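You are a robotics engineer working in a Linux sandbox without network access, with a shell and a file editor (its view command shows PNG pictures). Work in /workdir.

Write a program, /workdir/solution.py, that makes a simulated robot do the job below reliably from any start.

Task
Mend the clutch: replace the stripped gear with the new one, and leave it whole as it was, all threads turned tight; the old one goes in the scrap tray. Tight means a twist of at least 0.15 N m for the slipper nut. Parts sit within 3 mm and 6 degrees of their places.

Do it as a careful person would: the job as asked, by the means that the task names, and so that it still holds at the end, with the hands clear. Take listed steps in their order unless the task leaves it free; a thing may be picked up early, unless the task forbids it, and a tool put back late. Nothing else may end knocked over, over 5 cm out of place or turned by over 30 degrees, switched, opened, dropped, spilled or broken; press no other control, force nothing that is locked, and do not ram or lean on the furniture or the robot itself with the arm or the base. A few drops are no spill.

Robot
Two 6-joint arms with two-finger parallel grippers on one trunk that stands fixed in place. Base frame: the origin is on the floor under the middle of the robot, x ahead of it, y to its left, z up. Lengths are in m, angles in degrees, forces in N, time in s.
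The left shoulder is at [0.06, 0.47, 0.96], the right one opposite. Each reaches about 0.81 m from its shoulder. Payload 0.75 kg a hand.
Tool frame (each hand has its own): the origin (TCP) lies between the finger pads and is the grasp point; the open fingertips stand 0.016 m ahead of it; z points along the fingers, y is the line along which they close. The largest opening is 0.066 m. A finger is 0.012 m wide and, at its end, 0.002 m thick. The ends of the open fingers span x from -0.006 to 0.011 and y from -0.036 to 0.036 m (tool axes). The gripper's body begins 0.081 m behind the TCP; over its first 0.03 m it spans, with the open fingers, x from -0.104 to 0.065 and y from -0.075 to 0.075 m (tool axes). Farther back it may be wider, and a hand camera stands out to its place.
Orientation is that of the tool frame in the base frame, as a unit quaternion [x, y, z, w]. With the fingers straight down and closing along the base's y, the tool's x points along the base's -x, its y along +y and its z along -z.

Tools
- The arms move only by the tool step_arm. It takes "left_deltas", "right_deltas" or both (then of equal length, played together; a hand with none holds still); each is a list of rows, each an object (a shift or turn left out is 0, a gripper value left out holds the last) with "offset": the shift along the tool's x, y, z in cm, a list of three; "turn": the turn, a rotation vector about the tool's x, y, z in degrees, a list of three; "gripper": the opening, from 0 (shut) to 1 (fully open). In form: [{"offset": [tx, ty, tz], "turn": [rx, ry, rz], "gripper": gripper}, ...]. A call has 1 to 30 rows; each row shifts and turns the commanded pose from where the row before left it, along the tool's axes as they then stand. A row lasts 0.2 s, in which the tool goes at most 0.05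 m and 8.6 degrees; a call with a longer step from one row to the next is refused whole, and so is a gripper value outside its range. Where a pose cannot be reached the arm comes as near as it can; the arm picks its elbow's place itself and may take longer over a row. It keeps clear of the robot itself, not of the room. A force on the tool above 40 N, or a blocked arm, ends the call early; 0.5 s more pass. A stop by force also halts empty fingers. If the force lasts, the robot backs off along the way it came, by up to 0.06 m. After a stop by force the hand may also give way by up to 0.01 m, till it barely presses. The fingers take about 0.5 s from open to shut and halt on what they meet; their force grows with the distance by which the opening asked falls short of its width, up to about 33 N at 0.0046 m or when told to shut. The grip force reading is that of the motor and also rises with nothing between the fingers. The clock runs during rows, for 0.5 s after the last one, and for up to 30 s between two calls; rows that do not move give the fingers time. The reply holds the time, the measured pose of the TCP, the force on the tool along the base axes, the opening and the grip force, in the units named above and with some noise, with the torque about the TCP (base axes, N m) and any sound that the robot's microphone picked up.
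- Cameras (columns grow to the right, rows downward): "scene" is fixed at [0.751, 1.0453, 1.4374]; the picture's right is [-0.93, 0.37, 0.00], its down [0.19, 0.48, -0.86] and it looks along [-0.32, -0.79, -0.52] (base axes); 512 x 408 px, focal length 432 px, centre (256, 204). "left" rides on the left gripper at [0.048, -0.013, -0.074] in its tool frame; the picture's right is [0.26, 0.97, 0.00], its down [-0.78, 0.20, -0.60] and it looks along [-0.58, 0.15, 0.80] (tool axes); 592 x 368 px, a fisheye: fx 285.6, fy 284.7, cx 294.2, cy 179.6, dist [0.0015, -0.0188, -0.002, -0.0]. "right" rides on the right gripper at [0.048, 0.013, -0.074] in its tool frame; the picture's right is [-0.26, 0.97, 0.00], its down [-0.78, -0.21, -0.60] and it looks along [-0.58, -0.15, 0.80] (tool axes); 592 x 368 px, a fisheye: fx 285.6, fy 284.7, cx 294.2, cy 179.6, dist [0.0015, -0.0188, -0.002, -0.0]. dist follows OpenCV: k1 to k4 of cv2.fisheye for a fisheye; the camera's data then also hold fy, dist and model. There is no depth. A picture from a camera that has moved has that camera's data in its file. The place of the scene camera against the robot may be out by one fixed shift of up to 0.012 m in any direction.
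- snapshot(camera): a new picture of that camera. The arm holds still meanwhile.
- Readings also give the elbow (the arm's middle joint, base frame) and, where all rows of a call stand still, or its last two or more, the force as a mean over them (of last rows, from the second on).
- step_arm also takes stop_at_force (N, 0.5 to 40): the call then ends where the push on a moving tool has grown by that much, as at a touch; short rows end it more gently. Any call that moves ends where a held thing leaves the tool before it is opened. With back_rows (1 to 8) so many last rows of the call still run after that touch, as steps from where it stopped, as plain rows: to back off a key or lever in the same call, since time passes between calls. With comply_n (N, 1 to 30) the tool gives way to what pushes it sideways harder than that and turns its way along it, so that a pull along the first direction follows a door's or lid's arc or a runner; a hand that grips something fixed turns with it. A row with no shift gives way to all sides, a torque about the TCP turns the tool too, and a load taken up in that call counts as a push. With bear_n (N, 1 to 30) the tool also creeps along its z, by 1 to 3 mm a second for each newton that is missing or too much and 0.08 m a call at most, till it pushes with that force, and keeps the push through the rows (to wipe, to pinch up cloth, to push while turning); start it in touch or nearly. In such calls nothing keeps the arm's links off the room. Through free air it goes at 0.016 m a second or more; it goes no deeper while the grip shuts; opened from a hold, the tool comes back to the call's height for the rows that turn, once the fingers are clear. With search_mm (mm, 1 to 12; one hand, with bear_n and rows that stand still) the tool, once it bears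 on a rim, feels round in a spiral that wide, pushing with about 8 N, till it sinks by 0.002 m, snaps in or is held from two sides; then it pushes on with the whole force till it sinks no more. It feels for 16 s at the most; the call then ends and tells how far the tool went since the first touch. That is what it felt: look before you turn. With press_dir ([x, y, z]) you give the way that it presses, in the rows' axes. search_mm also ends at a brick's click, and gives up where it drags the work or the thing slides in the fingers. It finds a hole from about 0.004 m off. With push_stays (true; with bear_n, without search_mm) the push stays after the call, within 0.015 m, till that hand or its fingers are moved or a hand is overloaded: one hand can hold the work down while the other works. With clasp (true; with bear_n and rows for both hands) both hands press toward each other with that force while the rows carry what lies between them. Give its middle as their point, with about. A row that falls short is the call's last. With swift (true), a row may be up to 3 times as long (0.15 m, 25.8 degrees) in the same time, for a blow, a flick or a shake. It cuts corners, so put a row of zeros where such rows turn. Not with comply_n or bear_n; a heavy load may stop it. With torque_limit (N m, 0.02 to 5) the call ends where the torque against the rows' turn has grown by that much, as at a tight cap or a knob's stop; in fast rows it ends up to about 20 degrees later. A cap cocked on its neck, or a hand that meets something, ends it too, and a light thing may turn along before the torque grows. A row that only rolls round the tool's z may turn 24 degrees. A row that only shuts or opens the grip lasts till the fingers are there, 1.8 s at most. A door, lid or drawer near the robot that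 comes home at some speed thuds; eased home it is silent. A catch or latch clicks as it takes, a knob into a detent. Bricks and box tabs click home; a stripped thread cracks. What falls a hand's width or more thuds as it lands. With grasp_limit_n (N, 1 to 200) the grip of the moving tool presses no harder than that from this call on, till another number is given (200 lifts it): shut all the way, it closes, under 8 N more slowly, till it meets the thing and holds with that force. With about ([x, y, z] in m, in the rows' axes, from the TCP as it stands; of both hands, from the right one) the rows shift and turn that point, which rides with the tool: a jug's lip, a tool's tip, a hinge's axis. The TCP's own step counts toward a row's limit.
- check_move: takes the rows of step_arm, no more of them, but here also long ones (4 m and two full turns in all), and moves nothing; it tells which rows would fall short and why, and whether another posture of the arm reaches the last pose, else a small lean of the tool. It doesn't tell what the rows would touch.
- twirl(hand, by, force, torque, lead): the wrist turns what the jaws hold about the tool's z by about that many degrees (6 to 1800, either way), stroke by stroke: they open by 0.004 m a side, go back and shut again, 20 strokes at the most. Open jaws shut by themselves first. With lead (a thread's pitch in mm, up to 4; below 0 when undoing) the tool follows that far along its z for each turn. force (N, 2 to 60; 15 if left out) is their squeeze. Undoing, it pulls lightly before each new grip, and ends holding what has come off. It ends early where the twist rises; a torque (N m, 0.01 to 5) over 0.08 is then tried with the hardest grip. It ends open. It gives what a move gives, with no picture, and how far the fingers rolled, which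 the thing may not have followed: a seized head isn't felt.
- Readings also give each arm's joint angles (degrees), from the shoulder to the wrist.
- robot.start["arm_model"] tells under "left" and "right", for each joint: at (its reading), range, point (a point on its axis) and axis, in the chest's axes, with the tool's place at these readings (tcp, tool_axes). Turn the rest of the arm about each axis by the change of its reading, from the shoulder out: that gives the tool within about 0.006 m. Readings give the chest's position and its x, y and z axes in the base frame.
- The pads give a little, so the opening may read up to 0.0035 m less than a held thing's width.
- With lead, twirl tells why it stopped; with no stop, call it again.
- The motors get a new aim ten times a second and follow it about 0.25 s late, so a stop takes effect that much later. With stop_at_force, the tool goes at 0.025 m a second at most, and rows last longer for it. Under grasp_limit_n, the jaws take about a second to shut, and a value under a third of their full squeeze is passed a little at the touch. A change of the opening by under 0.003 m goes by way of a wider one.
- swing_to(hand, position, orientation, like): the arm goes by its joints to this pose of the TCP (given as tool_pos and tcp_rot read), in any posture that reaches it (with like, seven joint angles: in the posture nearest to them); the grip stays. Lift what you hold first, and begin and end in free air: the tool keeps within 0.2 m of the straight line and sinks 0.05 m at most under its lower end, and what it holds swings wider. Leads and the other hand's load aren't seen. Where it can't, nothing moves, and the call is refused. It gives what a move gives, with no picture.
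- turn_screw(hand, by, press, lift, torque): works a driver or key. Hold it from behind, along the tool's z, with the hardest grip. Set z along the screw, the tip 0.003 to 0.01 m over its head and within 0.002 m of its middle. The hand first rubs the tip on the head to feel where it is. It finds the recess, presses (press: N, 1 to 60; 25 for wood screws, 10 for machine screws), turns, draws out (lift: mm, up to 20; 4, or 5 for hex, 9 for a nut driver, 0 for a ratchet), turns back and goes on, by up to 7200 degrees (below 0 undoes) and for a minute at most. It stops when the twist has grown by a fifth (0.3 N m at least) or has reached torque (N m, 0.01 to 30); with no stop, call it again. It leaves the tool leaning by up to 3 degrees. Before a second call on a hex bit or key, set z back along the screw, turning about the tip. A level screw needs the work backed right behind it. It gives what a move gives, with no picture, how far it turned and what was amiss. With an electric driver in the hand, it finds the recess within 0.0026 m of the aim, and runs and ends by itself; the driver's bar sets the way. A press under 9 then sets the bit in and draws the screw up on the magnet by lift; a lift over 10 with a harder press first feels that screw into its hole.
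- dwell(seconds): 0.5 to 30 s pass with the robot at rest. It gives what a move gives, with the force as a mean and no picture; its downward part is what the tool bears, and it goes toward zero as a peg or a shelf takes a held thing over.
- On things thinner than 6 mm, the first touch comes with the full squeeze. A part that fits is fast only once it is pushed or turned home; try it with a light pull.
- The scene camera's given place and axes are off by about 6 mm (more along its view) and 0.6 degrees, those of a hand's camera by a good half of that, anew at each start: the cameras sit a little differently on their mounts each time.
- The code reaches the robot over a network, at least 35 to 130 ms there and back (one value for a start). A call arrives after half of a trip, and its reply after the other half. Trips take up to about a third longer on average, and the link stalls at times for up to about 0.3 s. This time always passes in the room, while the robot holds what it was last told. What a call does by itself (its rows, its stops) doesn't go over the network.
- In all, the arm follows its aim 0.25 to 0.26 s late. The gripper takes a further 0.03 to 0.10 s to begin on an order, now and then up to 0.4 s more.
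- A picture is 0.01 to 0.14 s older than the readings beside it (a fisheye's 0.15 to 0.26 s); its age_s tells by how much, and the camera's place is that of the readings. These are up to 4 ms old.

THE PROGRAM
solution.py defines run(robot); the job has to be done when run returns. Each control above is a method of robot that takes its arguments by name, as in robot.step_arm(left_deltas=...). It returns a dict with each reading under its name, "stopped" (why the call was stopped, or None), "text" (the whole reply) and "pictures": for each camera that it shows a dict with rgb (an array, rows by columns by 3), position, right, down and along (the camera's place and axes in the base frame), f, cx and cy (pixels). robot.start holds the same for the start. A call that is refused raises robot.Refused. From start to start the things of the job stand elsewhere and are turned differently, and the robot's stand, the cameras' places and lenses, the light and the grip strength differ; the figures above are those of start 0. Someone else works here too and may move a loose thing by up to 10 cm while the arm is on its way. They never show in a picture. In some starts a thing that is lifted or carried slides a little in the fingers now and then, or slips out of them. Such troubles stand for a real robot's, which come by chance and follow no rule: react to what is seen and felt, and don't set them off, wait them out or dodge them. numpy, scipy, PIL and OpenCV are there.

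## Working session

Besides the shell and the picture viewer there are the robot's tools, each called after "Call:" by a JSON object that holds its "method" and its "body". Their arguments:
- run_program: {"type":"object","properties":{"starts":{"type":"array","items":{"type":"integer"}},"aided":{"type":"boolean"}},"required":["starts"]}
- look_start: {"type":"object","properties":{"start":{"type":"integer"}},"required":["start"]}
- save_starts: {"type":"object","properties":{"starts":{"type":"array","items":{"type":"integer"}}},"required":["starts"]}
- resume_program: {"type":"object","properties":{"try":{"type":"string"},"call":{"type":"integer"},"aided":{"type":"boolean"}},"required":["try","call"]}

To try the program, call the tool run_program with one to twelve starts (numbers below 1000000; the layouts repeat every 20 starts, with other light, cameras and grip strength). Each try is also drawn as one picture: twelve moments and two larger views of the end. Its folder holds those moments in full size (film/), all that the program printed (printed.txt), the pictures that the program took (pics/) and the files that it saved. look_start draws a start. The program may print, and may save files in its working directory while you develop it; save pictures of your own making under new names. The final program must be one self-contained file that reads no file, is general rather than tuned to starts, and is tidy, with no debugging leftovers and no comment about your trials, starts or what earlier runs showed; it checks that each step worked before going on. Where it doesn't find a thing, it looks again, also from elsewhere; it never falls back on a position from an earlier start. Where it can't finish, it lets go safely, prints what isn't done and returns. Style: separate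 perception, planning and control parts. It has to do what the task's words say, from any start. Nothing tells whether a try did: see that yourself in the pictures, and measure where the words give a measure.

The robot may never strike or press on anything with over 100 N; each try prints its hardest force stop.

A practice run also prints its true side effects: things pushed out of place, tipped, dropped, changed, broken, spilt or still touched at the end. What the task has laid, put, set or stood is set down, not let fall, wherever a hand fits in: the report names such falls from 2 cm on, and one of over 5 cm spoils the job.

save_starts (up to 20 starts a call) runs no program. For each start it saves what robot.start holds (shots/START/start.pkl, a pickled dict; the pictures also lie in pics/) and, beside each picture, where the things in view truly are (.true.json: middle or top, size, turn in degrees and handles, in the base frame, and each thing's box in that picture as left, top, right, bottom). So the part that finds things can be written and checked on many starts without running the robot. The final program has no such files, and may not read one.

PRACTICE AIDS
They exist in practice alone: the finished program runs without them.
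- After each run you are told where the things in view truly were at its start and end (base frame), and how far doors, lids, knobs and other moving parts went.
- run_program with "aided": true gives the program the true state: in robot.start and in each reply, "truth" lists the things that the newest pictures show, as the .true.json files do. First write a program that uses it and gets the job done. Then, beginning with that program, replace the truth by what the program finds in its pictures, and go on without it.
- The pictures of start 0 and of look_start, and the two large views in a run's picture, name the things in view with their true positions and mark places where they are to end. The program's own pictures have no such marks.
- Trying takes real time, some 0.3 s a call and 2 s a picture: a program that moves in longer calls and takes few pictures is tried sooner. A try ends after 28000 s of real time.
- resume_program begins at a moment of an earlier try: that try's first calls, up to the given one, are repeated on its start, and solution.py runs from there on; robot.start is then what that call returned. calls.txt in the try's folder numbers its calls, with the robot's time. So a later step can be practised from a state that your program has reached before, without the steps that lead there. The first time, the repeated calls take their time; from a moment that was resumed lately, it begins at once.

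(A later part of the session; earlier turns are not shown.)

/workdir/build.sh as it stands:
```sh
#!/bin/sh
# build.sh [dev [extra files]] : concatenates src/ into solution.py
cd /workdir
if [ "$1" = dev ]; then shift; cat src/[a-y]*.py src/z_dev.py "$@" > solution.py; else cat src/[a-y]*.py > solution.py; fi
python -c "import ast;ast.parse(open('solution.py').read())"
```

```bash
cd /workdir && ./build.sh && cmp solution.py /tmp/solution_v9.py && cmp solution.py runs/042_start438/solution.py && echo restored && sed -n 1,40p solution.py
```

```text
restored
"""Replace the stripped gear of a slipper clutch.

The hand camera and the arm are calibrated against the gearbox; then the nut is
unscrewed, the stack is laid out on the bench, the gears are exchanged and the
stack is rebuilt and tightened.

Lengths are in mm and angles in degrees.  A pose is a 4x4 matrix.  The bench
frame is the robot's base frame with z counted from the bench top.
"""
from collections import namedtuple
from contextlib import suppress
from dataclasses import dataclass, replace
from functools import partial
from itertools import cycle, islice

import cv2
import numpy as np
from scipy.optimize import least_squares
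from scipy.spatial.transform import Rotation


class Mishap(Exception):
    """A step did not work out; the message tells what was seen or felt."""


# ======================================================================
# Geometry
# ======================================================================


def twist(values):
    """Pose from a shift (first three values) and a rotation vector."""
    pose = np.eye(4)
    pose[:3, :3] = cv2.Rodrigues(np.radians(np.asarray(values[3:], float)))[0]
    pose[:3, 3] = values[:3]
    return pose


def untwist(pose):
    turned = Rotation.from_matrix(pose[:3, :3]).as_rotvec(degrees=True)
```

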